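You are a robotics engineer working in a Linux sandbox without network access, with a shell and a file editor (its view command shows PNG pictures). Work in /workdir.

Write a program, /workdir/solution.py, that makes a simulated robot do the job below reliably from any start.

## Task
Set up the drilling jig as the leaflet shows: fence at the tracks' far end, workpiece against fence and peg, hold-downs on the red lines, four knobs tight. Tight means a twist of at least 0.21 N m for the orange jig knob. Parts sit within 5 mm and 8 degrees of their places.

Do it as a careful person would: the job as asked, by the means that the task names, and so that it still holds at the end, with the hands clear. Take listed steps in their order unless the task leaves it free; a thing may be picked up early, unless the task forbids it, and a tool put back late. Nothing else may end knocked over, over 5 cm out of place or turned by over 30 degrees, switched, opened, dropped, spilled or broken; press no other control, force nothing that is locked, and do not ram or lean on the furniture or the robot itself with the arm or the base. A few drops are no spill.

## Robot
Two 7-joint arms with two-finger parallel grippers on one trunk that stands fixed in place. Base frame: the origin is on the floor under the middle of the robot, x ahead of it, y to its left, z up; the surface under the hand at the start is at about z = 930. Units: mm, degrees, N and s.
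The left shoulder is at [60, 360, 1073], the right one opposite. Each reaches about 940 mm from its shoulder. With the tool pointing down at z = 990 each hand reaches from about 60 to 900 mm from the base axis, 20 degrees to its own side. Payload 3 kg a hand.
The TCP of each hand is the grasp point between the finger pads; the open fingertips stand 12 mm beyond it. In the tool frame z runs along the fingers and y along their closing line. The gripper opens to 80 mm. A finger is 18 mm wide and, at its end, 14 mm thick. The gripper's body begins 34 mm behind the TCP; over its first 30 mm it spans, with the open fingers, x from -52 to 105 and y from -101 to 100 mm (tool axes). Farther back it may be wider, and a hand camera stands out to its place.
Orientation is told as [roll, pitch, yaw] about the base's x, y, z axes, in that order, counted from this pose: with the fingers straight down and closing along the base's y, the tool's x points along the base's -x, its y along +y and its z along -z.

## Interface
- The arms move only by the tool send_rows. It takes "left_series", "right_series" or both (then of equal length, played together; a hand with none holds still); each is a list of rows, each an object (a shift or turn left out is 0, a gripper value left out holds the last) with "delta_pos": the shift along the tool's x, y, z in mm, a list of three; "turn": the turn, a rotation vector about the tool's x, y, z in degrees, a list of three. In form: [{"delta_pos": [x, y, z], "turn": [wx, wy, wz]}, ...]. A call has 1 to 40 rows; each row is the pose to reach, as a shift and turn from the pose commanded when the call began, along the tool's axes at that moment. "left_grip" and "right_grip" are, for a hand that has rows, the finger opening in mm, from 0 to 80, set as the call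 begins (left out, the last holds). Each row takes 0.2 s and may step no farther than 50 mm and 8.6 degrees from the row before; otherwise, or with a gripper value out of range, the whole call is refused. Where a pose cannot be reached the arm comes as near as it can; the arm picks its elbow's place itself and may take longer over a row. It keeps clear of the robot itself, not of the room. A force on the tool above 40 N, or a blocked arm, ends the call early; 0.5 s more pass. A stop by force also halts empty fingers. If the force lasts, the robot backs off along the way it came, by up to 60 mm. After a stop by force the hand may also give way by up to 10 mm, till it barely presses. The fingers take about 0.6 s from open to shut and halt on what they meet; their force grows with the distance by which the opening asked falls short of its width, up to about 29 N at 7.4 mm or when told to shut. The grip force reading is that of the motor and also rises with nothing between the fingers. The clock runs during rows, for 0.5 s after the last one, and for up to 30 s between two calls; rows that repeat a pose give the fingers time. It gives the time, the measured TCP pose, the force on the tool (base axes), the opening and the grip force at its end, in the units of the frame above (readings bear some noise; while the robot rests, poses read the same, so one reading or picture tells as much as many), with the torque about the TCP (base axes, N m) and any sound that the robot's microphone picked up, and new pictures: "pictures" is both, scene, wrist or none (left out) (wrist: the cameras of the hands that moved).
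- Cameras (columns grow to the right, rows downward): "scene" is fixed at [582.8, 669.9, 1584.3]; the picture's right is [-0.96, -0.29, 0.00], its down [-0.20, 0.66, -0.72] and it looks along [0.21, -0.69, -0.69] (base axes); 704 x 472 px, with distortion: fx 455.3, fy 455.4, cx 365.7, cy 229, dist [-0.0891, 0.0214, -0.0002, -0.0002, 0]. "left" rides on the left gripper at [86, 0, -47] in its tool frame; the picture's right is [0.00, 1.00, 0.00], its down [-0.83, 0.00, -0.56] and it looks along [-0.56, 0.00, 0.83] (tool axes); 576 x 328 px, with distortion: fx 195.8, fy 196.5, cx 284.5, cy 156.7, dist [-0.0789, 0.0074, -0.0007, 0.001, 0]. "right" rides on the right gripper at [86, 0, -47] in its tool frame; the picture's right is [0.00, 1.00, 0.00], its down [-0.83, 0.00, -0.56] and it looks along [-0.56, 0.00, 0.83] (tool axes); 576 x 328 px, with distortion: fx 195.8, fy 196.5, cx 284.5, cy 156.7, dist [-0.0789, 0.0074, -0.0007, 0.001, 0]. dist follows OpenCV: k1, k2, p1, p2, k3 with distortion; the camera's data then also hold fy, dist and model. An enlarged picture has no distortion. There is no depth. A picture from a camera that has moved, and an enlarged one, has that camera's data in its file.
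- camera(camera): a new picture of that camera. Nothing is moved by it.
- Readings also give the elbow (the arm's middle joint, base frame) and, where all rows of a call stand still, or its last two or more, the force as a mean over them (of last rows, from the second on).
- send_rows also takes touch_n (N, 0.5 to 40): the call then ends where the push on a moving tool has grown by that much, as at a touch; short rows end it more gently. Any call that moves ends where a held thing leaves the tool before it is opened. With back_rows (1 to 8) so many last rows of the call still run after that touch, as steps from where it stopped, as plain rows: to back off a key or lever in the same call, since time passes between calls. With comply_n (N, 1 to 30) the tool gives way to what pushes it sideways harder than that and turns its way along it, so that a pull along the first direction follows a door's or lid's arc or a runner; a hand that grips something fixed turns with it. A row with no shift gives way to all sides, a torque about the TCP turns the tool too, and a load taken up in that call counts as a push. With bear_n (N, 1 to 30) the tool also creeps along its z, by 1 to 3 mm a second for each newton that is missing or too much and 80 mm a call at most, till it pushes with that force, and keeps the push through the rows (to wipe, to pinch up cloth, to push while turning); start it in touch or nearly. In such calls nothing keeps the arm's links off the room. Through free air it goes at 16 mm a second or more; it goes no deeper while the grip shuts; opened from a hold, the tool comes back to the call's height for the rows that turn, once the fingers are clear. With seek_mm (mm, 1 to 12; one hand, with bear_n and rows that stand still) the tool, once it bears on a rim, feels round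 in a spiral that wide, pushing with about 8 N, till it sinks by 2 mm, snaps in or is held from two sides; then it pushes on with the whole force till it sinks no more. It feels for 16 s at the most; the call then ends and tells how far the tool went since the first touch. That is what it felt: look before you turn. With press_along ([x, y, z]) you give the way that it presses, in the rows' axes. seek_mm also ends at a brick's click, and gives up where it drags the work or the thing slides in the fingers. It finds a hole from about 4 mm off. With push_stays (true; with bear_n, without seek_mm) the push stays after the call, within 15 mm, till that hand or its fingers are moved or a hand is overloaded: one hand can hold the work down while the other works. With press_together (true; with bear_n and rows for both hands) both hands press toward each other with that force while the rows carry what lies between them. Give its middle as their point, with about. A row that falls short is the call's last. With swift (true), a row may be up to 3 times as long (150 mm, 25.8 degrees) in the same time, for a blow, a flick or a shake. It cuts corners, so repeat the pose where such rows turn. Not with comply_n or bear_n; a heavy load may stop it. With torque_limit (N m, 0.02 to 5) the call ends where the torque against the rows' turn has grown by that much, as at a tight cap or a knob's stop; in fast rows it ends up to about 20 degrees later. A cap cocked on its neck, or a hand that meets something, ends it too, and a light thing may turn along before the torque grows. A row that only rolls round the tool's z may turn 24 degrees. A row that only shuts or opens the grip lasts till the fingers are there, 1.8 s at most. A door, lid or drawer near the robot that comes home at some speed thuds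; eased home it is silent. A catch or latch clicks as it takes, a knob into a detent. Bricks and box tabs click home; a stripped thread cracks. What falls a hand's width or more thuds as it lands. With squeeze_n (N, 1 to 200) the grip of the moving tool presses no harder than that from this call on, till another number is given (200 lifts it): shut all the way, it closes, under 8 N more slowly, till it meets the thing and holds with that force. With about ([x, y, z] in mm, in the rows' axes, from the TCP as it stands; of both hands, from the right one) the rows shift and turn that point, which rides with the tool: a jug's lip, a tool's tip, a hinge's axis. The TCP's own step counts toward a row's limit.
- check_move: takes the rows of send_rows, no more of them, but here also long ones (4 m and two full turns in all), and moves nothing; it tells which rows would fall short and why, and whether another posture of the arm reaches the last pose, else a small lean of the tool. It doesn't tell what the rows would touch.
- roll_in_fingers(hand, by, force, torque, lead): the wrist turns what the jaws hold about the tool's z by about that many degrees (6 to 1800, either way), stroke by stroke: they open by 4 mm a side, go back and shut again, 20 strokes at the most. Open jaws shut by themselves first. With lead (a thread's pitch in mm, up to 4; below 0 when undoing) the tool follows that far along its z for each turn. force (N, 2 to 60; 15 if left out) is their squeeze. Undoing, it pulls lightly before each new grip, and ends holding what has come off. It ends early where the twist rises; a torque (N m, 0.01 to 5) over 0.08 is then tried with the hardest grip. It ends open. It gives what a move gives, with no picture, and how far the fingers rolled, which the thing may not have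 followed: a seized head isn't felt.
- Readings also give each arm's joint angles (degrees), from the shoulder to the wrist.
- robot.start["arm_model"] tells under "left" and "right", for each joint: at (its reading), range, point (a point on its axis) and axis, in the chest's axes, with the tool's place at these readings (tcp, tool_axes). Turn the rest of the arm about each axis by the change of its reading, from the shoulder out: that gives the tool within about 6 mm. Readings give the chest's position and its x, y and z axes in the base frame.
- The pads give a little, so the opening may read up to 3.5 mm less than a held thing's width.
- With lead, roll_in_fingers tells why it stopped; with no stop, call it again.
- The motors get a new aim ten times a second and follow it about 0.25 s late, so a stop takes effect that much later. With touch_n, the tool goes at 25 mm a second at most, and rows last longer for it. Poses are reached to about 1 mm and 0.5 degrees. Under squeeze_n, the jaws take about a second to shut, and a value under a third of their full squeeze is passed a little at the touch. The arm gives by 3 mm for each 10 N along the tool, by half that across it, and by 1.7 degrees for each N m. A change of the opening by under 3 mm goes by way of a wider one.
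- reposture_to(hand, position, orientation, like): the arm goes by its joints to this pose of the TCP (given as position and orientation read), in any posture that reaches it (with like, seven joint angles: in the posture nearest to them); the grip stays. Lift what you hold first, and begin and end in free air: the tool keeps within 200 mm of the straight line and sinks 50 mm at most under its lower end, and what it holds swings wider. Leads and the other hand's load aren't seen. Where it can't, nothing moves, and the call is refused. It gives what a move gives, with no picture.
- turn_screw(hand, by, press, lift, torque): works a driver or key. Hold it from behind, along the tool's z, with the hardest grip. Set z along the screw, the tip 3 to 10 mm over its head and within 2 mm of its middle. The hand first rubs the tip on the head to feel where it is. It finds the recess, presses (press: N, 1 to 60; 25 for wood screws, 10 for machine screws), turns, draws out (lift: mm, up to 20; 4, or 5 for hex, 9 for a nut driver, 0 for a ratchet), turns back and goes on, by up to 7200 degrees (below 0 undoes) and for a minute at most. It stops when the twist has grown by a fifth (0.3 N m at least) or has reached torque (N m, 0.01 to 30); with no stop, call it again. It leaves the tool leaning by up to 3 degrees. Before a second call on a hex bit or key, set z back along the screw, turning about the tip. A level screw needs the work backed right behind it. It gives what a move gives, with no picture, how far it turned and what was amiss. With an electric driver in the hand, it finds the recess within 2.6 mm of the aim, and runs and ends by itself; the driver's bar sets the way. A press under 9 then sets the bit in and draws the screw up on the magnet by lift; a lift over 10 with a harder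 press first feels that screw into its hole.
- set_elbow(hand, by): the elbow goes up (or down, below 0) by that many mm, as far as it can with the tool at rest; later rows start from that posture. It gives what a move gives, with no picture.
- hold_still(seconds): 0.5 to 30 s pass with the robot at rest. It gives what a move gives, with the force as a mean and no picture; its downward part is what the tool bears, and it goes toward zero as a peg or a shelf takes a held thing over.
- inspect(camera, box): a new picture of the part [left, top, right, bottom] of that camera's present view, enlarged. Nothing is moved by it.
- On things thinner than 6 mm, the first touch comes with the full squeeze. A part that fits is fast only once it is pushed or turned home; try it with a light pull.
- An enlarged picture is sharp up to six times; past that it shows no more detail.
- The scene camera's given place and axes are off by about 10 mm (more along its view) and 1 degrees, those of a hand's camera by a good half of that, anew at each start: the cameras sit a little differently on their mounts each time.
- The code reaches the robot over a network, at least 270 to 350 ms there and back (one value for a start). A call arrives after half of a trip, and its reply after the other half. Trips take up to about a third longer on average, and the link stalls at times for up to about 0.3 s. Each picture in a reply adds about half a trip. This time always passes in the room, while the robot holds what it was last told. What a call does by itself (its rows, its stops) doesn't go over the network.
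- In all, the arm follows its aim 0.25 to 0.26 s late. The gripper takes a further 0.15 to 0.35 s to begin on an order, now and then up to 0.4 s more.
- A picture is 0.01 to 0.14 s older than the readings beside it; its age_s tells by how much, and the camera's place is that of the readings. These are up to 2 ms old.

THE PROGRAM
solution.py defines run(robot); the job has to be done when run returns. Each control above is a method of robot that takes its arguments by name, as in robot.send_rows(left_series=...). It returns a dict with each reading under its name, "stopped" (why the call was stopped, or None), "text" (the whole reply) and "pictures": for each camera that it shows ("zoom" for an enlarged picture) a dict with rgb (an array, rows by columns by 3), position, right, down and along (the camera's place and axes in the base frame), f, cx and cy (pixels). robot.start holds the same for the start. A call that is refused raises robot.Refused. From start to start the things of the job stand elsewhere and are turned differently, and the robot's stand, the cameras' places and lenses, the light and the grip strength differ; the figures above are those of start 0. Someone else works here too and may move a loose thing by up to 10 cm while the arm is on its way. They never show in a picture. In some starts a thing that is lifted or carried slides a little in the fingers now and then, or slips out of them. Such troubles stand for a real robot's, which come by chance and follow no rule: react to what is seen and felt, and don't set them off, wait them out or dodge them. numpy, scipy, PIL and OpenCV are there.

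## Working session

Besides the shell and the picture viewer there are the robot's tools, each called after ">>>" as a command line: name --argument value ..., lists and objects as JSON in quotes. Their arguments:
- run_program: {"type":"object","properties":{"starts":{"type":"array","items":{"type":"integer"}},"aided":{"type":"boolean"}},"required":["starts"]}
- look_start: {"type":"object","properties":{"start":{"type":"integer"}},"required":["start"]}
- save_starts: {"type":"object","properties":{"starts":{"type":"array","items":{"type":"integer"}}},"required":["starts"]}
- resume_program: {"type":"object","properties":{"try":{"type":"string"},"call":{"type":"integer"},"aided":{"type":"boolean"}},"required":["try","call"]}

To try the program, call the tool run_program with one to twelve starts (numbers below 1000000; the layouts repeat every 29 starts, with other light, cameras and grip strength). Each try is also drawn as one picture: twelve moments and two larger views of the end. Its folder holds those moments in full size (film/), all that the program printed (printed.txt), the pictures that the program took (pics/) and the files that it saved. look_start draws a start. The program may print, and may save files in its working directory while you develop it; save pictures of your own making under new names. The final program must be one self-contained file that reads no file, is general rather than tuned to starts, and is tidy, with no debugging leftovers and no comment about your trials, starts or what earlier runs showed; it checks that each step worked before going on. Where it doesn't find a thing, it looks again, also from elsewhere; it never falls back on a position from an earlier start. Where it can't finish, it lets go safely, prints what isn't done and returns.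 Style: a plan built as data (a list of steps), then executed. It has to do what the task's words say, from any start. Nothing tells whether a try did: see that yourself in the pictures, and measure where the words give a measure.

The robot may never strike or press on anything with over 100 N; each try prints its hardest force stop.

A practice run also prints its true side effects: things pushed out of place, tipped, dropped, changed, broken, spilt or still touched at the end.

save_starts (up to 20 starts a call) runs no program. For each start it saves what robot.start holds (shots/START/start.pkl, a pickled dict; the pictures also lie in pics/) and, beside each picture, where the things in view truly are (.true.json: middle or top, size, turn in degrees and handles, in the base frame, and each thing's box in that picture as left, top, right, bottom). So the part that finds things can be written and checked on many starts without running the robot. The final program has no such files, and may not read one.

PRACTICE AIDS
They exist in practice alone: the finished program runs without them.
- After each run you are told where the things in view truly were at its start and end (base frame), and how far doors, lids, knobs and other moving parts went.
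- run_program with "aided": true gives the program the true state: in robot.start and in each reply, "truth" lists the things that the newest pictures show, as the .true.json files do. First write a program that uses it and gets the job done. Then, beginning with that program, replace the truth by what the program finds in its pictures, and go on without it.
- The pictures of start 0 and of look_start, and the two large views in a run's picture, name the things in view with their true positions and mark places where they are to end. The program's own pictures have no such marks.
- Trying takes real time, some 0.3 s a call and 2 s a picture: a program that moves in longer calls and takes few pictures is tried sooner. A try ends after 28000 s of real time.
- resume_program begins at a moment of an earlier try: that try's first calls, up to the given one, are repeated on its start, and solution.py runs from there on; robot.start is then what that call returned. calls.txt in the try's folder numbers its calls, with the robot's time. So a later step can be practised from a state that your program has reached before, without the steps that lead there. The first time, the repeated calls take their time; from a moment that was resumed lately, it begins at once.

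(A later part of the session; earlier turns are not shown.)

```bash
cd /workdir; wc -l src/*; cat src/e_hand.py
```

```text
  186 src/a_geometry.py
  104 src/b_parts.py
  297 src/c_vision.py
  104 src/d_room.py
  193 src/e_hand.py
  271 src/f_cell.py
  132 src/g_plan.py
  142 src/h_skills.py
  348 src/i_jobs.py
   91 src/j_run.py
 1868 total


# ---------------------------------------------------------------- moving

DOWN = np.diag([-1., 1, -1, 1])     # the tool with its fingers straight down, closing along the base's y
WIDE_OPEN = 80
FULL_REACH = 711                    # from the shoulder to the wrist, short of a straight elbow
CEILING = 1135                      # the hand stays under what hangs over the bench


def tool_pose(settings):
    """The tool's pose from its place, its twist about the vertical and its lean toward x and y."""
    x, y, z, twist, lean_x, lean_y = settings
    return shift(x, y, z) @ turn((lean_y, -lean_x, 0)) @ turn(twist * Z) @ DOWN


def between(a, b, mm, degrees):
    """Even steps from pose a to pose b, without a."""
    step = difference(a, b)
    count = int(max(distance(a, b) / (mm, degrees))) + 1
    return [moved(a, step * (k + 1) / count) for k in range(count)]


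class Hand:
    """One arm with its gripper and camera. aim is the pose last commanded, at the one last read."""

    def __init__(self, robot, name, side):
        self.robot, self.name, self.side = robot, name, side
        self.shoulder = np.array([60, 360 * side, 1073])
        self.rest = tool_pose((400, 420 * side, 1120, 0, 0, 0))
        self.lens = {key: robot.start['pictures'][name][key] for key in ('f', 'cx', 'cy', 'dist')}
        self.mount, self.cast = MOUNT, np.float32([.1, .12])
        self.load = self.held = None        # the thing in the fingers, and its pose in the tool's frame
        self.source = None                  # the tool's pose when it took that thing
        self.read(robot.start)
        self.aim = self.at

    def read(self, reply):
        position, angles, self.gap, self.force, self.moment, self.elbow = (
            np.array(reply[f'{self.name}_{key}'], float)[()]
            for key in ('position', 'orientation', 'finger_gap', 'force', 'moment', 'elbow'))
        self.at = shift(position) @ turn(Rotation.from_euler('xyz', angles, degrees=True).as_rotvec(degrees=True)) @ DOWN

    @property
    def parked(self):
        return distance(self.aim, self.rest)[0] < 30

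    def posture(self, tools):
        """For tool poses: the wrist's place from the shoulder, the arm's bearing and the hand's spin on the arm."""
        axis = tools[..., :3, 2]
        arm = place_of(tools) - 207 * axis - self.shoulder
        wrist = arm - 88 * unit(arm - dot(arm, axis)[..., None] * axis)
        twist = np.degrees(np.arctan2(-tools[..., 1, 0] - tools[..., 0, 1], tools[..., 1, 1] - tools[..., 0, 0]))
        bearing = heading(arm) - 45 * self.side
        return wrist, bearing, wrap(twist - bearing)

    def settings(self, tool):
        """The reverse of tool_pose, with the twist that the wrist can take."""
        _, bearing, spin = self.posture(tool)
        return np.r_[place_of(tool), bearing + spin, unit(tool[:2, 2]) * lean_of(tool)]

    def strain(self, tools):
        """What tool poses cost the arm; infinite where it can't take them."""
        wrist, _, spin = self.posture(tools)
        reach, lean = np.linalg.norm(wrist, axis=-1), lean_of(tools)
        sideways = np.degrees(abs(dot(np.cross(Z, unit(wrist)), tools[..., :3, 2])))
        spare = 152 - .4 * sideways - abs(spin)
        costs = (lean / 20) ** 2 + (sideways / 30) ** 2 + np.maximum(reach - 700, 0) / 5 + (spin / 130) ** 4
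        return np.where((tools[..., 2, 2] < -.4) & (reach <= FULL_REACH) & (spare >= 0), costs, np.inf)

    def costs(self, ground, tools, gaps):
        """Strain and crowding together."""
        costs = self.strain(tools)
        able = np.isfinite(costs)
        able[able] = ground.above(self.posture(tools[able])[0] + self.shoulder, 14) > 68
        costs[~able] = np.inf
        costs[able] += ground.crowding(tools[able], np.broadcast_to(gaps, able.shape)[able])
        return costs

    def within_reach(self, tool):
        """The pose drawn toward the shoulder as far as needed."""
        for _ in range(4):
            wrist = self.posture(tool)[0]
            tool = shift(-unit(wrist * (1, 1, 0)) * max(np.linalg.norm(wrist) - FULL_REACH - 1, 0)) @ tool
        return tool

    def sweep(self, a, b, mm, degrees):
        """Reachable poses from settings a to settings b, without a."""
        count = int(max(np.linalg.norm((b - a).reshape(2, 3), axis=1) / (mm, degrees))) + 1
        return [self.within_reach(tool_pose(settings)) for settings in np.linspace(a, b, count + 1)[1:]]

    def rows(self, poses):
        steps = [difference(self.aim, pose).tolist() for pose in poses]
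        return {f'{self.name}_series': [dict(delta_pos=step[:3], turn=step[3:]) for step in steps]}

    def can_take(self, poses):
        """Ask the robot whether the arm gets through these poses."""
        stops = [self.settings(pose) for pose in (self.aim, *poses)]
        way = [pose for a, b in zip(stops, stops[1:]) for pose in self.sweep(a, b, 300, 50)]
        try:
            return 'fall short' not in self.robot.check_move(**self.rows(way[:40]))['text']
        except self.robot.Refused:
            return True

    def follow(self, poses, gap=None, **options):
        """Send the poses as rows; True if a touch or a torque ended the move."""
        if gap is not None:
            options[f'{self.name}_grip'] = float(min(gap, WIDE_OPEN))
        for first in range(0, len(poses), 40):
            reply = self.robot.send_rows(**self.rows(poses[first:first + 40]), **options)
            self.read(reply)
            stop = reply['stopped']
            self.aim = self.at if stop else poses[first:first + 40][-1]
            if self.load and self.gap < 3:
                raise Trouble(f'the {self.load.kind} slipped out of the fingers')
            if stop and 'asked' in stop:
                return True
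            if stop or (distance(self.aim, self.at) > (15, 6)).any():
                raise Trouble(f'the {self.name} hand did not get there: {stop or "out of reach"}')
        return False

    def slide(self, goal, mm=20, **options):
        """Go straight, at mm a row."""
        return self.follow(between(self.aim, goal, mm, 8), **options)

    def settle(self, goal, tolerance=.7):
        """Take up what the joints' friction leaves of a move."""
        points = apply(self.held, self.load.shape.corners) if self.load else grid((-15, 15), (-15, 15), [0])
        for _ in range(3):
            if np.linalg.norm(apply(self.at, points) - apply(goal, points), axis=1).max() < tolerance:
                break
            self.follow(between(self.aim, moved(self.aim, .7 * difference(self.at, goal)), 2, 1))
        self.aim = self.at

    def raise_elbow(self):
        """The elbow drifts sideways with each move, which costs the wrist its range."""
        aside = unit(np.cross(Z, self.posture(self.at)[0]))
        if abs((self.elbow - self.shoulder) @ aside) > 70:
            self.read(self.robot.set_elbow(hand=self.name, by=200))
            self.aim = self.at

    def straighten(self):
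        """At the resting place, take the arm's plainest posture."""
        self.read(self.robot.reposture_to(hand=self.name, position=place_of(self.rest).tolist(), orientation=[0, 0, 0],
                                          like=[5 * self.side, -39, 0, 147, 0, 72, 5 * self.side]))
        self.aim = self.at

    def set_fingers(self, gap):
        self.follow([self.aim], gap)

    def feel_twist(self):
        """The torque with which something resists a clockwise turn."""
        self.read(self.robot.hold_still(seconds=.5))
        return self.moment[2]

    def headroom(self, ground, tools, *gaps):
        """How high the hand and its load are over the ground near them."""
        points = [apply(tools, BODY), *(finger_points(tools, np.full(len(tools), gap)) for gap in gaps)]
        if self.load:
            points.append(apply(tools @ self.held, self.load.shape.edges[::2, 0]))
        return ground.above(np.concatenate(points, 1), 12).min(1)

    def travel(self, ground, goal, gap=None):
        """Go up, across as low as is safe, and down."""
        start, end = self.settings(self.aim), self.settings(goal)
        way = np.array([self.aim, *self.sweep(start, end, 35, 7.5)])
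        for _ in range(2):
            need = way[:, 2, 3] + 12 - self.headroom(ground, way, self.gap, self.gap if gap is None else gap)
            need = maximum_filter1d(need, 3)
            need = np.minimum(np.maximum.accumulate(need), np.maximum.accumulate(need[::-1])[::-1])
            lifts = np.maximum(np.minimum(need, CEILING) - way[:, 2, 3], 0)
            way = np.array([self.within_reach(shift(lift * Z) @ tool) for lift, tool in zip(lifts, way)])
        across = [pose for a, b in zip(way, way[1:]) for pose in between(a, b, 48, 8.4)]
        up, down = self.sweep(start, self.settings(way[0]), 18, 8), self.sweep(self.settings(way[-1]), end, 18, 8)
        if gap is not None and abs(gap - self.gap) > 3 and way[0, 2, 3] > start[2] + 3:
            self.follow(up)
            up = []
        self.follow(up + up[-1:] + across + across[-1:] * (len(down) > 1) + down, gap)
        self.raise_elbow()

    def look(self, point=None, size=None):
        """The camera's whole picture, or size mm of it round a point."""
        whole = np.array([576, 328])
        box = np.r_[0, 0, whole]
        if point is not None:
            seen = apply(inverse(self.at @ self.mount), point[None])[0]
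            flat = seen[:2] / max(seen[2], 20)
            square = min(flat @ flat, 3)
            bent = flat * (1 + self.lens['dist'][0] * square + self.lens['dist'][1] * square ** 2)
            half = np.clip(size * self.lens['f'] / max(seen[2], 20) * np.hypot(1, flat[1]) / whole[1], .17, 1) * whole / 2
            centre = np.clip(self.lens['f'] * bent + (self.lens['cx'], self.lens['cy']), half, whole - half)
            box = np.r_[centre - half, centre + half]
        return View(self.robot.inspect(camera=self.name, box=box.round().astype(int).tolist())['pictures']['zoom'], self)
```

```bash
cd /workdir; cat src/f_cell.py
```

```text
# ---------------------------------------------------------------- knowing where things are

FOUND = .42     # the least score of a fit that is believed
# Hand places in the table's frame for the left hand, mirrored for the right: x, y, z, twist, lean.
CALIBRATION_STATIONS = [((-110, -70, 112, 0, 0, 0), [(30, -100, 0), (-80, -100, 0), (-80, 100, 0)]),
                        ((-90, 130, 112, 0, 0, 0), [(30, 100, 0), (-80, 100, 0)]),
                        ((-30, 150, 110, -95, 0, 0), [(50, 90, 0), (-80, 100, 0)]),
                        ((40, 10, 122, -185, 22, 0), [(50, 90, 0), (50, -100, 0)])]
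SURVEY_STATIONS = [[(-1, (40, 30, 140, -180, 25, 0)), (-1, (60, 290, 150, -180, 25, 0)), (-1, (-130, 290, 150, -180, 25, 0)),
                    (1, (-190, 30, 150, -180, 25, 0)), (1, (-130, 290, 150, -180, 25, 0)), (1, (60, 290, 150, -180, 25, 0))],
                   [(side, (x, y, 125, -165, 25, 0)) for side in (1, -1)
                    for x, y in ((90, 90), (90, 220), (60, 400), (-60, 450), (-60, 240), (-190, 430), (-200, 170), (-70, 60))]]


@dataclass(eq=False)
class Thing:
    kind: str
    pose: np.ndarray
    views: list     # pictures that show it where it lies
    score: float

    @property
    def shape(self):
        return KINDS[self.kind].shape

    @property
    def middle(self):
        return apply(self.pose, self.shape.middle[None])[0]


class Cell:
    """The two hands and what is known of the table and the parts."""

    def __init__(self, robot):
        self.hands = {1: Hand(robot, 'left', 1), -1: Hand(robot, 'right', -1)}
        self.table = shift(730, 0, 930 - BENCH)
        self.refusal, self.calibrated, self.table_drawn = robot.Refused, False, False
        self.base = self.board = self.last_lost = None
        self.things, self.fitted = [], {}       # fitted: the thing in the jig for each step's name
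        self.anchor_board()

    def anchor_board(self):
        self.board = (board_shape(), self.table)
        self.base = Ground(self.table[2, 3] + BENCH, [self.board, *bounds(self.table)]).grown(0)

    def loose(self, kind):
        return [thing for thing in self.things if thing.kind == kind and thing not in self.fitted.values()]

    def missing(self, kind):
        return KINDS[kind].count - sum(thing.kind == kind for thing in self.things)

    def in_the_way(self, thing):
        """Whether a thing lies on the table or just in front of it."""
        x, y, _ = apply(inverse(self.table), thing.middle[None])[0]
        return -205 < x < 125 and abs(y) < 165

    def forget(self, thing):
        self.last_lost = thing.middle
        self.things = [other for other in self.things if other is not thing]
        self.fitted = {name: other for name, other in self.fitted.items() if other is not thing}

    def parts(self, without=None):
        """Shapes and poses of the things that are not in a hand."""
        away = [without, *(hand.load for hand in self.hands.values())]
        return [(thing.shape, thing.pose) for thing in self.things if thing not in away]

    def pieces(self, without=None, near=None):
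        """The table and the parts, or only those near a point."""
        parts = self.parts(without)
        if near is not None:
            parts = [(shape, pose) for shape, pose in parts
                     if np.linalg.norm(apply(pose, shape.edges[::9, 0]) - near, axis=1).min() < 130]
        return [(TABLE, self.table), *parts]

    def ground(self, without=None):
        return Ground(self.base, self.pieces(without))

    def go(self, hand, goal, gap=None):
        """Bring a hand to a pose, the other one out of the way first."""
        ground, other = self.ground(), self.hands[-hand.side]
        if not other.parked:
            other.travel(ground, other.rest)
        hand.travel(ground, goal, gap)

    def visit(self, side, station):
        hand = self.hands[side]
        self.go(hand, hand.within_reach(self.table @ tool_pose(np.multiply(station, (1, side, 1, side, 1, side)))), WIDE_OPEN)
        return hand

    # ---- the table

    def move_table(self, pose):
        """Note a new pose of the table, and of what is on it."""
        for thing in self.fitted.values():
            thing.pose, thing.views = pose @ inverse(self.table) @ thing.pose, []
        self.table = pose

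    def find_table(self):
        """Search for the table, the first time from where the hands are."""
        poses = [self.table @ turn(yaw * Z) for yaw in span(24, 4)]
        stations = [None] * (not self.calibrated) + [(-190, 40, 155, 0, 0, 0), (-60, 120, 155, -180, 25, 0)]
        for station, side in itertools.product(stations, self.hands):
            view = (self.visit(side, station) if station else self.hands[side]).look()
            spread = (30, 30, .01, .01, .01, 5) if self.calibrated else (30, 30, 20, 1, 1, 5)
            fits = [fit([view], TABLE, pose, spread, (12, 8, 6, 4, 3, 2))
                    for _, pose in search(view, TABLE, poses, grid(span(160, 6), span(200, 6), [0]), 6)[:2]]
            pose, score = max(fits, key=lambda result: result[1], default=(None, 0))
            if score > FOUND / (1 + .4 * len(self.fitted) ** .3):
                return self.move_table(shift(*pose[:2, 3], self.table[2, 3]) @ turn(heading(pose[:, 0]) * Z))
        raise Trouble('the table is not in sight')

    def calibrate_cameras(self):
        """Find the table, feel how high it is, and look at it from several sides with each hand."""
        self.find_table()
        self.anchor_board()
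        self.table[2, 3] = self.feel_table(self.hands[1])
        views = []
        for side, hand in self.hands.items():
            wide, close, hues = [], [], []
            for station, marks in CALIBRATION_STATIONS:
                wide.append(self.visit(side, station).look())
                pixels = wide[-1].project(apply(self.table, grid(span(80, 20), span(60, 20), [0])))[0]
                hues.append(sample(wide[-1].colour, pixels[wide[-1].shows(pixels)])[:, 1:])
                close += [hand.look(point, 110) for point in apply(self.table, np.array(marks) * (1, side, 1))]
            hand.cast = np.median(np.concatenate(hues), 0)
            self.table, scores = calibrate(wide + close, calibrate_roughly(wide, self.table), (5, 4, 3, 2, 1.2))
            if np.median(scores) < FOUND:
                raise Trouble(f"the {hand.name} camera's pictures of the table do not agree")
            views += close
        self.table, _ = calibrate(views, self.table, (2, 1.2, 1, 1))
        self.anchor_board()
        self.calibrated = True

    def feel_table(self, hand):
        over = self.table @ tool_pose((-50, 0, 22, 0, 0, 0))
        self.go(hand, over, 0)
        if not hand.slide(shift(-25 * Z) @ over, 1, touch_n=3):
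            raise Trouble('the table is not where it was seen')
        return hand.at[2, 3] - 12.3

    def refit_table(self, view):
        """The table stands free, so it is measured again before it is relied on."""
        pose, score = fit([view], TABLE, self.table, (2, 2, .01, .01, .01, .5), (6, 4, 3, 2, 1.2, 1, 1), self.parts())
        if score < FOUND / 2:
            raise Trouble('the table is not where it was')
        self.move_table(pose)

    # ---- the parts

    def survey(self, kinds=KINDS, near=None):
        """Look round the bench for parts, first near a point; where some are still missing, again from closer."""
        for thorough, stations in enumerate(SURVEY_STATIONS):
            if near is not None:
                x, y, _ = apply(inverse(self.table), near[None])[0]
                stations = sorted(stations, key=lambda s: np.hypot(s[1][0] + 40 - x, s[0] * s[1][1] - y))
            for side, station in stations:
                if not any(self.missing(kind) for kind in kinds) and (thorough or near is not None):
                    return
                self.scan(self.visit(side, station), kinds)

    def scan(self, hand, kinds):
        """Enlarge each patch of a part's colour that isn't known yet, and try the part's outline on it."""
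        wide, eye = hand.look(), place_of(hand.at @ hand.mount)
        for kind in (kind for kind in KINDS if kind in kinds):
            size, ground = KINDS[kind].size, self.ground()
            places = blobs(wide, kind, [(MARKINGS, self.table), (wide.gripper, wide.tool), *self.parts()], ground)
            places = [place for place in places if unit(eye - place)[2] > .64 and on_bench(apply(inverse(self.table), place[None])[0])]
            for place in places[:self.missing(kind) + 2]:
                if any(shape.depth(apply(inverse(pose), place[None]))[0] > -3 for shape, pose in self.parts()):
                    continue
                view = hand.look(place, size + 40)
                pose, score = locate(kind, [view], place, 10 + size / 5, ground, self.pieces(near=place))
                if score > FOUND:
                    self.enter(Thing(kind, pose, [view], score))

    def enter(self, new):
        """Add a thing; of two in one place, and of too many, the worst seen one goes."""
        self.things.append(new)
        rivals = [thing for kind in KINDS for thing in self.loose(kind)
                  if np.linalg.norm(thing.middle - new.middle) < 10 + (thing.kind == new.kind) * KINDS[kind].size / 8]
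        if len(rivals) > 1 or self.missing(new.kind) < 0:
            self.forget(min(rivals if len(rivals) > 1 else self.loose(new.kind), key=lambda thing: thing.score))

    def vantage(self, hand, ground, point, range_, near):
        """The cost and the tool pose of a good look at a point, with little turning from the pose near."""
        tools = []
        for twist, lean in grid(span(180, 30), (0, 15, 30)):
            tool = turn((hand.settings(near)[3] + twist) * Z) @ DOWN @ turn(lean * Y)
            tools.append(hand.within_reach(shift(point - place_of(tool @ hand.mount @ shift(range_ * Z))) @ tool))
        lifts = np.maximum(12 - hand.headroom(ground, np.array(tools), WIDE_OPEN), 0)
        tools = np.array([shift(lift * Z) @ tool for lift, tool in zip(lifts, tools)])
        cameras = tools @ hand.mount
        sights = place_of(cameras) - point
        slant, aside = (np.degrees(np.arccos(np.clip(dot(unit(sights), axis), -1, 1))) for axis in (Z, -cameras[:, :3, 2]))
        blocked = (ground.above(point + sights[:, None] * np.linspace(.1, .6, 26)[:, None], 2) < 0).any(1)
        turns = np.array([abs(hand.settings(tool)[3] - hand.settings(near)[3]) for tool in tools])
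        costs = hand.strain(shift(-Z) @ tools) + turns / 40 + 15 * blocked + np.linalg.norm(sights, axis=1) / 15
        costs += (slant / 28) ** 3 + (aside / 20) ** 2 + 1000 * (tools[:, 2, 3] > CEILING)
        return costs.min(), tools[costs.argmin()]

    def view_of(self, point, size, thing=None, hand=None, near=None):
        """Go and take an enlarged picture of a point, with the better hand if none is named."""
        ground, options = self.ground(thing), []
        for each in [hand] if hand else self.hands.values():
            cost, tool = self.vantage(each, ground, point, max(140, size * .55), each.aim if near is None else near)
            options.append((cost + 4 * each.parked, tool, each))
        _, tool, hand = min(options, key=lambda option: option[0])
        self.go(hand, hand.within_reach(tool), WIDE_OPEN)
        return hand.look(point, size)

    def relocate(self, thing, hand=None, near=None):
        """Measure a loose thing from nearby; if it is gone, forget it and look round from there."""
        kind, size = thing.kind, KINDS[thing.kind].size
        view = self.view_of(thing.middle, size + 30, thing, hand, near)
        place = (thing.middle, 8 + size / 10, self.ground(thing), self.pieces(thing, thing.middle))
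        pose, score = locate(kind, [view], *place)
        if score < FOUND:
            self.forget(thing)
            self.scan(view.hand, [kind])
            return False
        if thing.views:
            joint, agreed = locate(kind, [view, thing.views[0]], *place)
            pose = joint if agreed > .8 * score else pose
        if kind == 'fence':
            holes = [view.hand.look(point, 100) for point in apply(pose, grid([0], (-105, 105), [25]))]
            pose, _ = fit(holes, thing.shape, pose, RESTING, (2, 1.2, .8, .7), place[3])
        thing.pose, thing.views, thing.score = pose, [view], score
        return True

    def confirm(self, thing, hand):
        """A last look from just above a thing, before the fingers go down."""
        view, others = hand.look(thing.middle, KINDS[thing.kind].size + 15), self.pieces(thing, thing.middle)
        pose, score = fit([view, *thing.views], thing.shape, thing.pose, RESTING / (3, 3, 1, 1, 1, 3), (3, 2, 1.2, .8, .7), others)
        if fit([view], thing.shape, pose, RESTING / (9, 9, 1, 1, 1, 9), (1.2, .8, .7), others)[1] < .6 * FOUND:
            raise Trouble(f'the {thing.kind} has been moved')
        thing.pose = pose

    def measure(self, thing, reach=12):
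        """Measure a thing in the jig, and the table with it, from a second side if need be; False if it isn't there."""
        top = apply(thing.pose, thing.shape.corners)[:, 2].max()
        point, near = np.r_[thing.middle[:2], max(top - 10, thing.middle[2])], None
        for _ in range(2):
            view = self.view_of(point, KINDS[thing.kind].size + reach, thing, near=near)
            self.refit_table(view.hand.look(point, 220))
            others = self.pieces(thing, point)
            starts = search(view, thing.shape, [thing.pose], grid(span(reach, 1.5), span(6, 1.5), [0]), 1.5, others)
            fits = [fit([view], thing.shape, pose, RESTING / (2, 2, 1, 1, 1, 2), (3, 2, 1.2, .8, .7, .7), others)
                    for pose in (thing.pose, *(pose for _, pose in starts))]
            pose, thing.score = max(fits, key=lambda result: result[1])
            if thing.score > FOUND:
                thing.pose, thing.views = pose, [view]
                return True
            near = turn(150 * Z, place_of(view.tool)) @ view.tool
        return False

    def check_load(self, hand):
        """Measure how the thing sits in the fingers, where it may have slid."""
        thing, pose = hand.load, hand.at @ hand.held
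        closing = hand.at[:3, 1]
        frame = hand.at.copy()
        frame[:3, 2] = unit(pose[:3, 2] - closing * (pose[:3, 2] @ closing) + .01 * frame[:3, 2])
        frame[:3, 0] = np.cross(closing, frame[:3, 2])
        view = hand.look(apply(pose, thing.shape.middle[None])[0], KINDS[thing.kind].size + 25)
        spin = 10 if thing.kind == 'bolt' else .1
        firm, score = fit([view], thing.shape, pose, (.02, .02, .02, .02, .3, spin), (2, 1.2, .8, .7), frame=frame)
        slid, better = fit([view], thing.shape, pose, (4, .3, 4, .3, 8, spin), (8, 6, 4, 3, 2, 1.2, .8, .7, .7), frame=frame)
        far = np.linalg.norm(apply(slid, thing.shape.corners) - apply(firm, thing.shape.corners), axis=1).max() > 2.5
        hand.held = inverse(hand.at) @ (slid if better > score + (.04 if far else .15) else firm)
        return score, better
```

```bash
cd /workdir; cat src/g_plan.py src/h_skills.py
```

```text
# ---------------------------------------------------------------- choosing grips

PLAY = 12       # how much wider than a part the fingers open
HOVER = 30      # how high over a grip the hand waits
REGRIP = 12     # what it costs to set a part down for a new grip
# Where on the pad a part is pinched (tool x, z), and what that costs.
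MIDDLE, END, CORNERS = [(0, 3, 0)], [(0, 7, 1.5)], [(5, 8.5, 4), (-5, 8.5, 4)]


def pinches(points, closings, width, spots, cost=0., final=True):
    """Rows of tool pose, width, cost and fitness for the jig, for every pitch about each closing line."""
    rows = []
    for point, closing in itertools.product(points, closings):
        across = X if closing[2] else np.cross(closing, Z)
        frame = shift(point)
        frame[:3, :3] = np.c_[across, closing, np.cross(across, closing)]
        rows += [(frame @ turn(pitch * Y) @ shift(-x, 0, -z), width, cost + extra, final)
                 for pitch in range(0, 360, 10) for x, z, extra in spots]
    return rows


def spokes(step, first=0):
    return [turn(angle * Z)[:3, 0] for angle in range(first, 360, step)]


class Handling:
    """How a kind of part can be held, and how it can rest between two grips."""

    def __init__(self, kind, rests, rows, steepest=1):
        self.shape, self.rests = KINDS[kind].shape, [turn(np.array(rest, float)) for rest in rests]
        rows = [row for row in rows if row[0][2, 2] <= steepest and self.clears(*row[:2])]
        self.tools, self.widths, self.costs, self.final = map(np.array, zip(*rows))

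    def clears(self, tool, width):
        """Whether nothing but the pads would touch the part."""
        return (gripper_shape(width + 2).depth(apply(inverse(tool), self.shape.edges[:, 0])).max() < -.7
                and self.shape.depth(apply(tool, BODY)).max() < -4)

    def efforts(self, hands, ground, poses, rise):
        """The cost of each grip with each hand, for the part at each pose and rise mm over it."""
        tools = np.array(poses)[:, None] @ self.tools
        return np.stack([np.maximum(hand.costs(ground, tools, self.widths + PLAY), hand.strain(shift(rise * Z) @ tools))
                         for hand in hands], 1)

    def stages(self, table, ground):
        """Free places to rest a part on: the table's front, and its very edge, where the hand can lean farther."""
        poses, costs = [], []
        for rest, yaw, (inset, y, cost) in itertools.product(self.rests, range(0, 360, 30), ((35, 0, 0), (4, 40, 3), (4, -40, 3))):
            pose = turn(yaw * Z) @ rest
            low, high = (bound(apply(pose, self.shape.corners), 0) for bound in (np.min, np.max))
            pose = table @ shift(TRACK_ENTRY + inset - low[0], y - (low[1] + high[1]) / 2, -low[2]) @ pose
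            if ground.above(apply(pose, self.shape.edges[:, 0]), 6).min() > -1:
                poses.append(pose)
                costs.append(cost)
        return poses, np.array(costs)


@functools.cache
def handling(kind):
    if kind == 'peg':
        return Handling(kind, [0 * Z, 90 * Y], pinches([9 * Z, 36 * Z], spokes(30), 16, MIDDLE + END + CORNERS))
    if kind == 'bolt':
        return Handling(kind, [0 * Z, 98 * X, 101 * Y],
                        pinches([36 * Z], spokes(30), 7.8, MIDDLE) + pinches([29 * Z], spokes(30), 7.8, MIDDLE + END, .5)
                        + pinches([23 * Z], spokes(30), 7.8, END + CORNERS, 1), steepest=.2)
    if kind == 'knob':
        return Handling(kind, [0 * Z, 180 * X, 90 * Y],
                        pinches([15.5 * Z], spokes(60), 30.8, MIDDLE + END)
                        + pinches([12.5 * Z], spokes(60), 30.8, END + CORNERS, 1, False)
                        + pinches([12.5 * Z], spokes(60, 30), 34.7, MIDDLE + END + CORNERS, 2, False))
    if kind == 'hold':
        return Handling(kind, [16 * Y, -90 * Y, 90 * X, -90 * X],
                        [row for x in (-24, -10, 4, 18, 32) for row in pinches([(x, 0, 25.8)], (Y, -Y), 24, MIDDLE + END, abs(x) / 20)]
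                        + pinches(grid((-24, 4, 32), [0], [28]), (Y, -Y), 24, END, 4)
                        + pinches(grid((0, 14, 28), [0], [25.8]), (Z, -Z), 11.9, MIDDLE + END + CORNERS, 1, False))
    width, height, reach = dict(fence=(50, 22, 60), work=(56, 13, 40))[kind]
    return Handling(kind, [0 * Z], [row for y in span(reach, 10) for row in
                                    pinches([(0, y, height)], (X, -X), width, MIDDLE + END, (y / 25) ** 2)], steepest=-.7)


@dataclass
class Move:
    """One hand takes a thing with one grip and brings it to a goal, in the jig or on the way there."""
    cost: float
    hand: Hand
    grip: np.ndarray
    width: float
    start: np.ndarray
    goal: np.ndarray
    final: bool


def squared_up(thing):
    """The pose that a thing takes as the fingers close: a hold-down that leans sideways rights itself."""
    roll = (np.degrees(np.arctan2(*thing.pose[2, 1:3])) + 45) % 90 - 45
    if thing.kind != 'hold' or abs(roll) < 8 or abs(thing.pose[2, 0]) > .7:
        return thing.pose
    return thing.pose @ turn(-roll * X, about=(0, 0, 25.8))


def moves(cell, thing, seats, regrips):
    """First moves toward one of the seats, the cheapest whole way first.

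    seats gives, for the ground, the poses that would do in the jig and their efforts.
    """
    grips, hands, ground = handling(thing.kind), list(cell.hands.values()), cell.ground(thing)
    start = squared_up(thing)
    taking = grips.efforts(hands, ground, [start], HOVER)[0] + grips.costs
    goals, ahead = seats(ground)
    ahead, count = np.where(grips.final, ahead, np.inf), len(goals)
    stages, extra = grips.stages(cell.table, ground) if regrips and (taking + ahead).min() > REGRIP + 2 else ([], [])
    if stages:
        resting = grips.efforts(hands, ground, stages, HOVER)
        for _ in range(regrips):
            onward = (resting + grips.costs + ahead.min(0)).min((1, 2)) + REGRIP + extra
            ahead = np.r_[ahead[:count], resting + onward[:, None, None]]
    totals, options = taking + ahead.min(0), []
    for hand, grip in zip(*np.unravel_index(np.argsort(totals, axis=None)[:30], totals.shape)):
        goal = ahead[:, hand, grip].argmin()
        options.append(Move(totals[hand, grip], hands[hand], grips.tools[grip], grips.widths[grip], start,
                            [*goals, *stages][goal], goal < count))
    return [move for move in options if np.isfinite(move.cost)]


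def first_possible(options):
    """The first of the moves that the robot itself finds within its reach."""
    for move in options:
        if move.hand.can_take([move.start @ move.grip, move.goal @ move.grip]):
            return move
    raise Trouble('no hand gets at it')


# ---------------------------------------------------------------- taking, setting down and pushing

# Where to try next if a part stands on a rim: along the pads, and along their closing line.
NUDGES = [(0, 0), (1.2, 0), (-1.2, 0), (0, 0), (0, 1.2), (0, -1.2), (2.4, 0), (-2.4, 0),
          (1.6, 1.6), (-1.6, -1.6), (1.6, -1.6), (-1.6, 1.6)]


def close_on(hand, tool, width):
    """Lower the open fingers round something and shut them."""
    if hand.slide(tool, 4, touch_n=5):
        raise Trouble('the fingers met something on the way down')
    hand.settle(tool, 1)
    hand.set_fingers(0)
    if abs(hand.gap + 1 - width) > 3.2:
        hand.set_fingers(width + PLAY)
        raise Trouble('the fingers did not find the part')


def pick(cell, thing, move):
    hand = move.hand
    cell.go(hand, shift(HOVER * Z) @ move.start @ move.grip, move.width + PLAY)
    cell.confirm(thing, hand)
    close_on(hand, squared_up(thing) @ move.grip, move.width)
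    x, _, z, _, pitch, _ = difference(hand.at, squared_up(thing) @ move.grip)
    hand.source = hand.at
    hand.load, hand.held = thing, shift(x, 0, z) @ turn(pitch * Y) @ inverse(move.grip)


def comes_up(hand, touch=9):
    """Lift the load a little; False if something holds it."""
    return not hand.slide(shift(6 * Z) @ hand.aim, 1.5, touch_n=touch)


def release(hand):
    thing, thing.pose, thing.views = hand.load, hand.at @ hand.held, []
    hand.load = None
    hand.set_fingers(hand.gap + 1 + PLAY)


def line_up(cell, hand, goal, nudge=(0, 0)):
    """Bring the load to a pose in free air, allowing for how it now sits in the fingers."""
    above = shift(8 * Z) @ goal @ inverse(hand.held)
    if distance(hand.aim, above)[0] > 20:
        cell.go(hand, hand.within_reach(above))
    cell.check_load(hand)
    tool = goal @ inverse(hand.held)
    tool = shift(nudge[0] * np.cross(tool[:3, 1], Z) + nudge[1] * tool[:3, 1]) @ tool
    if not np.isfinite(cell.ground().crowding(tool[None], np.array([hand.gap]))[0] + hand.strain(shift(-5 * Z) @ tool)):
        raise Trouble(f'the {hand.load.kind} has slid too far in the fingers')
    hand.slide(tool, 4)
    hand.settle(tool)


def lower(hand, depth, touch):
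    """Feel the load down by up to depth mm and a little more; gives how much of the depth is left."""
    start = hand.at[2, 3]
    hand.slide(shift(-(depth + 3) * Z) @ hand.aim, 1 if depth < 30 else 1.25, touch_n=touch)
    return hand.at[2, 3] - start + depth


def set_down(cell, hand, goal):
    line_up(cell, hand, shift(4 * Z) @ goal)
    lower(hand, 4, 2.5)
    release(hand)


def put_back(cell, hand):
    """Set the load down where it was taken from; if it is held fast, let go of it."""
    if comes_up(hand):
        tool = squared_up(hand.load) @ inverse(hand.held)
        if not np.isfinite(hand.costs(cell.ground(), tool[None], hand.gap + PLAY)[0]):
            tool = hand.source
        cell.go(hand, hand.within_reach(shift(15 * Z) @ tool))
        lower(hand, 13, 2.5)
    release(hand)


def slip_over(cell, hand, goal, rise, touch):
    """Lower the load into or over its place, feeling round if it stands on a rim."""
    for nudge in NUDGES:
        line_up(cell, hand, shift(rise * Z) @ goal, nudge)
        left = lower(hand, rise, touch)
        if left < 2.5:
            return
        hand.slide(shift((rise - left + 2) * Z) @ hand.aim, 4)
    raise Trouble(f'the {hand.load.kind} does not go down into its place')


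def pusher(cell, thing, point, way, travel, twists):
    """The hand and the pose in which its shut fingertips meet a thing over a point at its foot; None without room."""
    ground, aside, top = cell.ground(thing), np.cross(Z, way), apply(thing.pose, thing.shape.corners)[:, 2].max()
    tools, rises = [], []
    for twist, forward, sideways, rise in grid(twists, (0, 10, 20, 30, 40), span(30, 15), (2.6, 7, 12)):
        tool = turn(sideways * way - forward * aside) @ turn((heading(way) + twist) * Z) @ DOWN
        tool[2, 3] = point[2] + rise - apply(tool, FINGERS)[:, 2].min()
        tips = apply(tool, FINGERS)
        tips = tips[tips[:, 2] < top]
        if len(tips):
            lead = tips[tips @ way > (tips @ way).max() - 1.5]
            tools.append(shift((point - lead.mean(0) + way / 2) * (1, 1, 0)) @ tool)
            rises.append(lead[:, 2].min() - point[2])
    tools, options = np.array(tools), []
    path = np.array([shift(along * way) @ tools for along in np.linspace(-9, travel + 2, 6)])
    for hand in cell.hands.values():
        costs = hand.costs(ground, path, 0).max(0) + hand.costs(cell.ground(), path[0], 0) / 4 + np.array(rises) / 3
        options.append((costs.min() + 2 * hand.parked, hand, tools[costs.argmin()]))
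    cost, hand, tool = min(options, key=lambda option: option[0])
    return (hand, tool) if np.isfinite(cost) else None


def push(cell, thing, point, way, travel, to_stop=False, twists=(0, 90, 180, 270)):
    """Push a thing by travel mm, or on till it stops; False if there is no room for the hand."""
    hand, tool = pusher(cell, thing, point, way, travel, twists) or (None, None)
    if hand is None:
        return False
    start = shift(-9 * way) @ tool
    cell.go(hand, hand.within_reach(shift(12 * Z) @ start), 0)
    if hand.slide(start, 3, touch_n=4):
        raise Trouble('the fingers met something on the way down')
    hand.settle(start, 1.2)
    if not hand.slide(shift((travel - 4) * way) @ tool, 4, touch_n=5):
        hand.slide(shift((travel + 3 * to_stop) * way) @ tool, .5, touch_n=3)
    thing.pose, thing.views = shift(max((place_of(hand.at) - place_of(tool)) @ way, 0) * way) @ thing.pose, []
    hand.slide(shift(4 * (Z - way)) @ hand.aim, 3)
    return True


def make_room(cell, thing):
    """Push a thing that the fingers can't get round to where they can; False if there is no way."""
    grips, ground = handling(thing.kind), cell.ground(thing)
    points = apply(thing.pose, thing.shape.edges[:, 0])
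    middle, along = points.mean(0), heading(np.linalg.svd((points - points.mean(0))[:, :2], full_matrices=False)[2][0])
    for travel, angle in grid((30, 45, 70, 100), (0, 180, 90, 270)):
        way, aside = turn((along + angle) * Z)[:3, :2].T
        free = ground.above(points + np.linspace(4, travel, 12)[:, None, None] * way, -1).min() > -2
        if free and np.isfinite(grips.efforts(cell.hands.values(), ground, [shift(travel * way) @ thing.pose], HOVER)).any():
            back = ((points - middle) @ way)[abs((points - middle) @ aside) < 10].min()
            if push(cell, thing, np.r_[(middle + back * way)[:2], points[:, 2].min()], way, travel):
                return True
    return False
```

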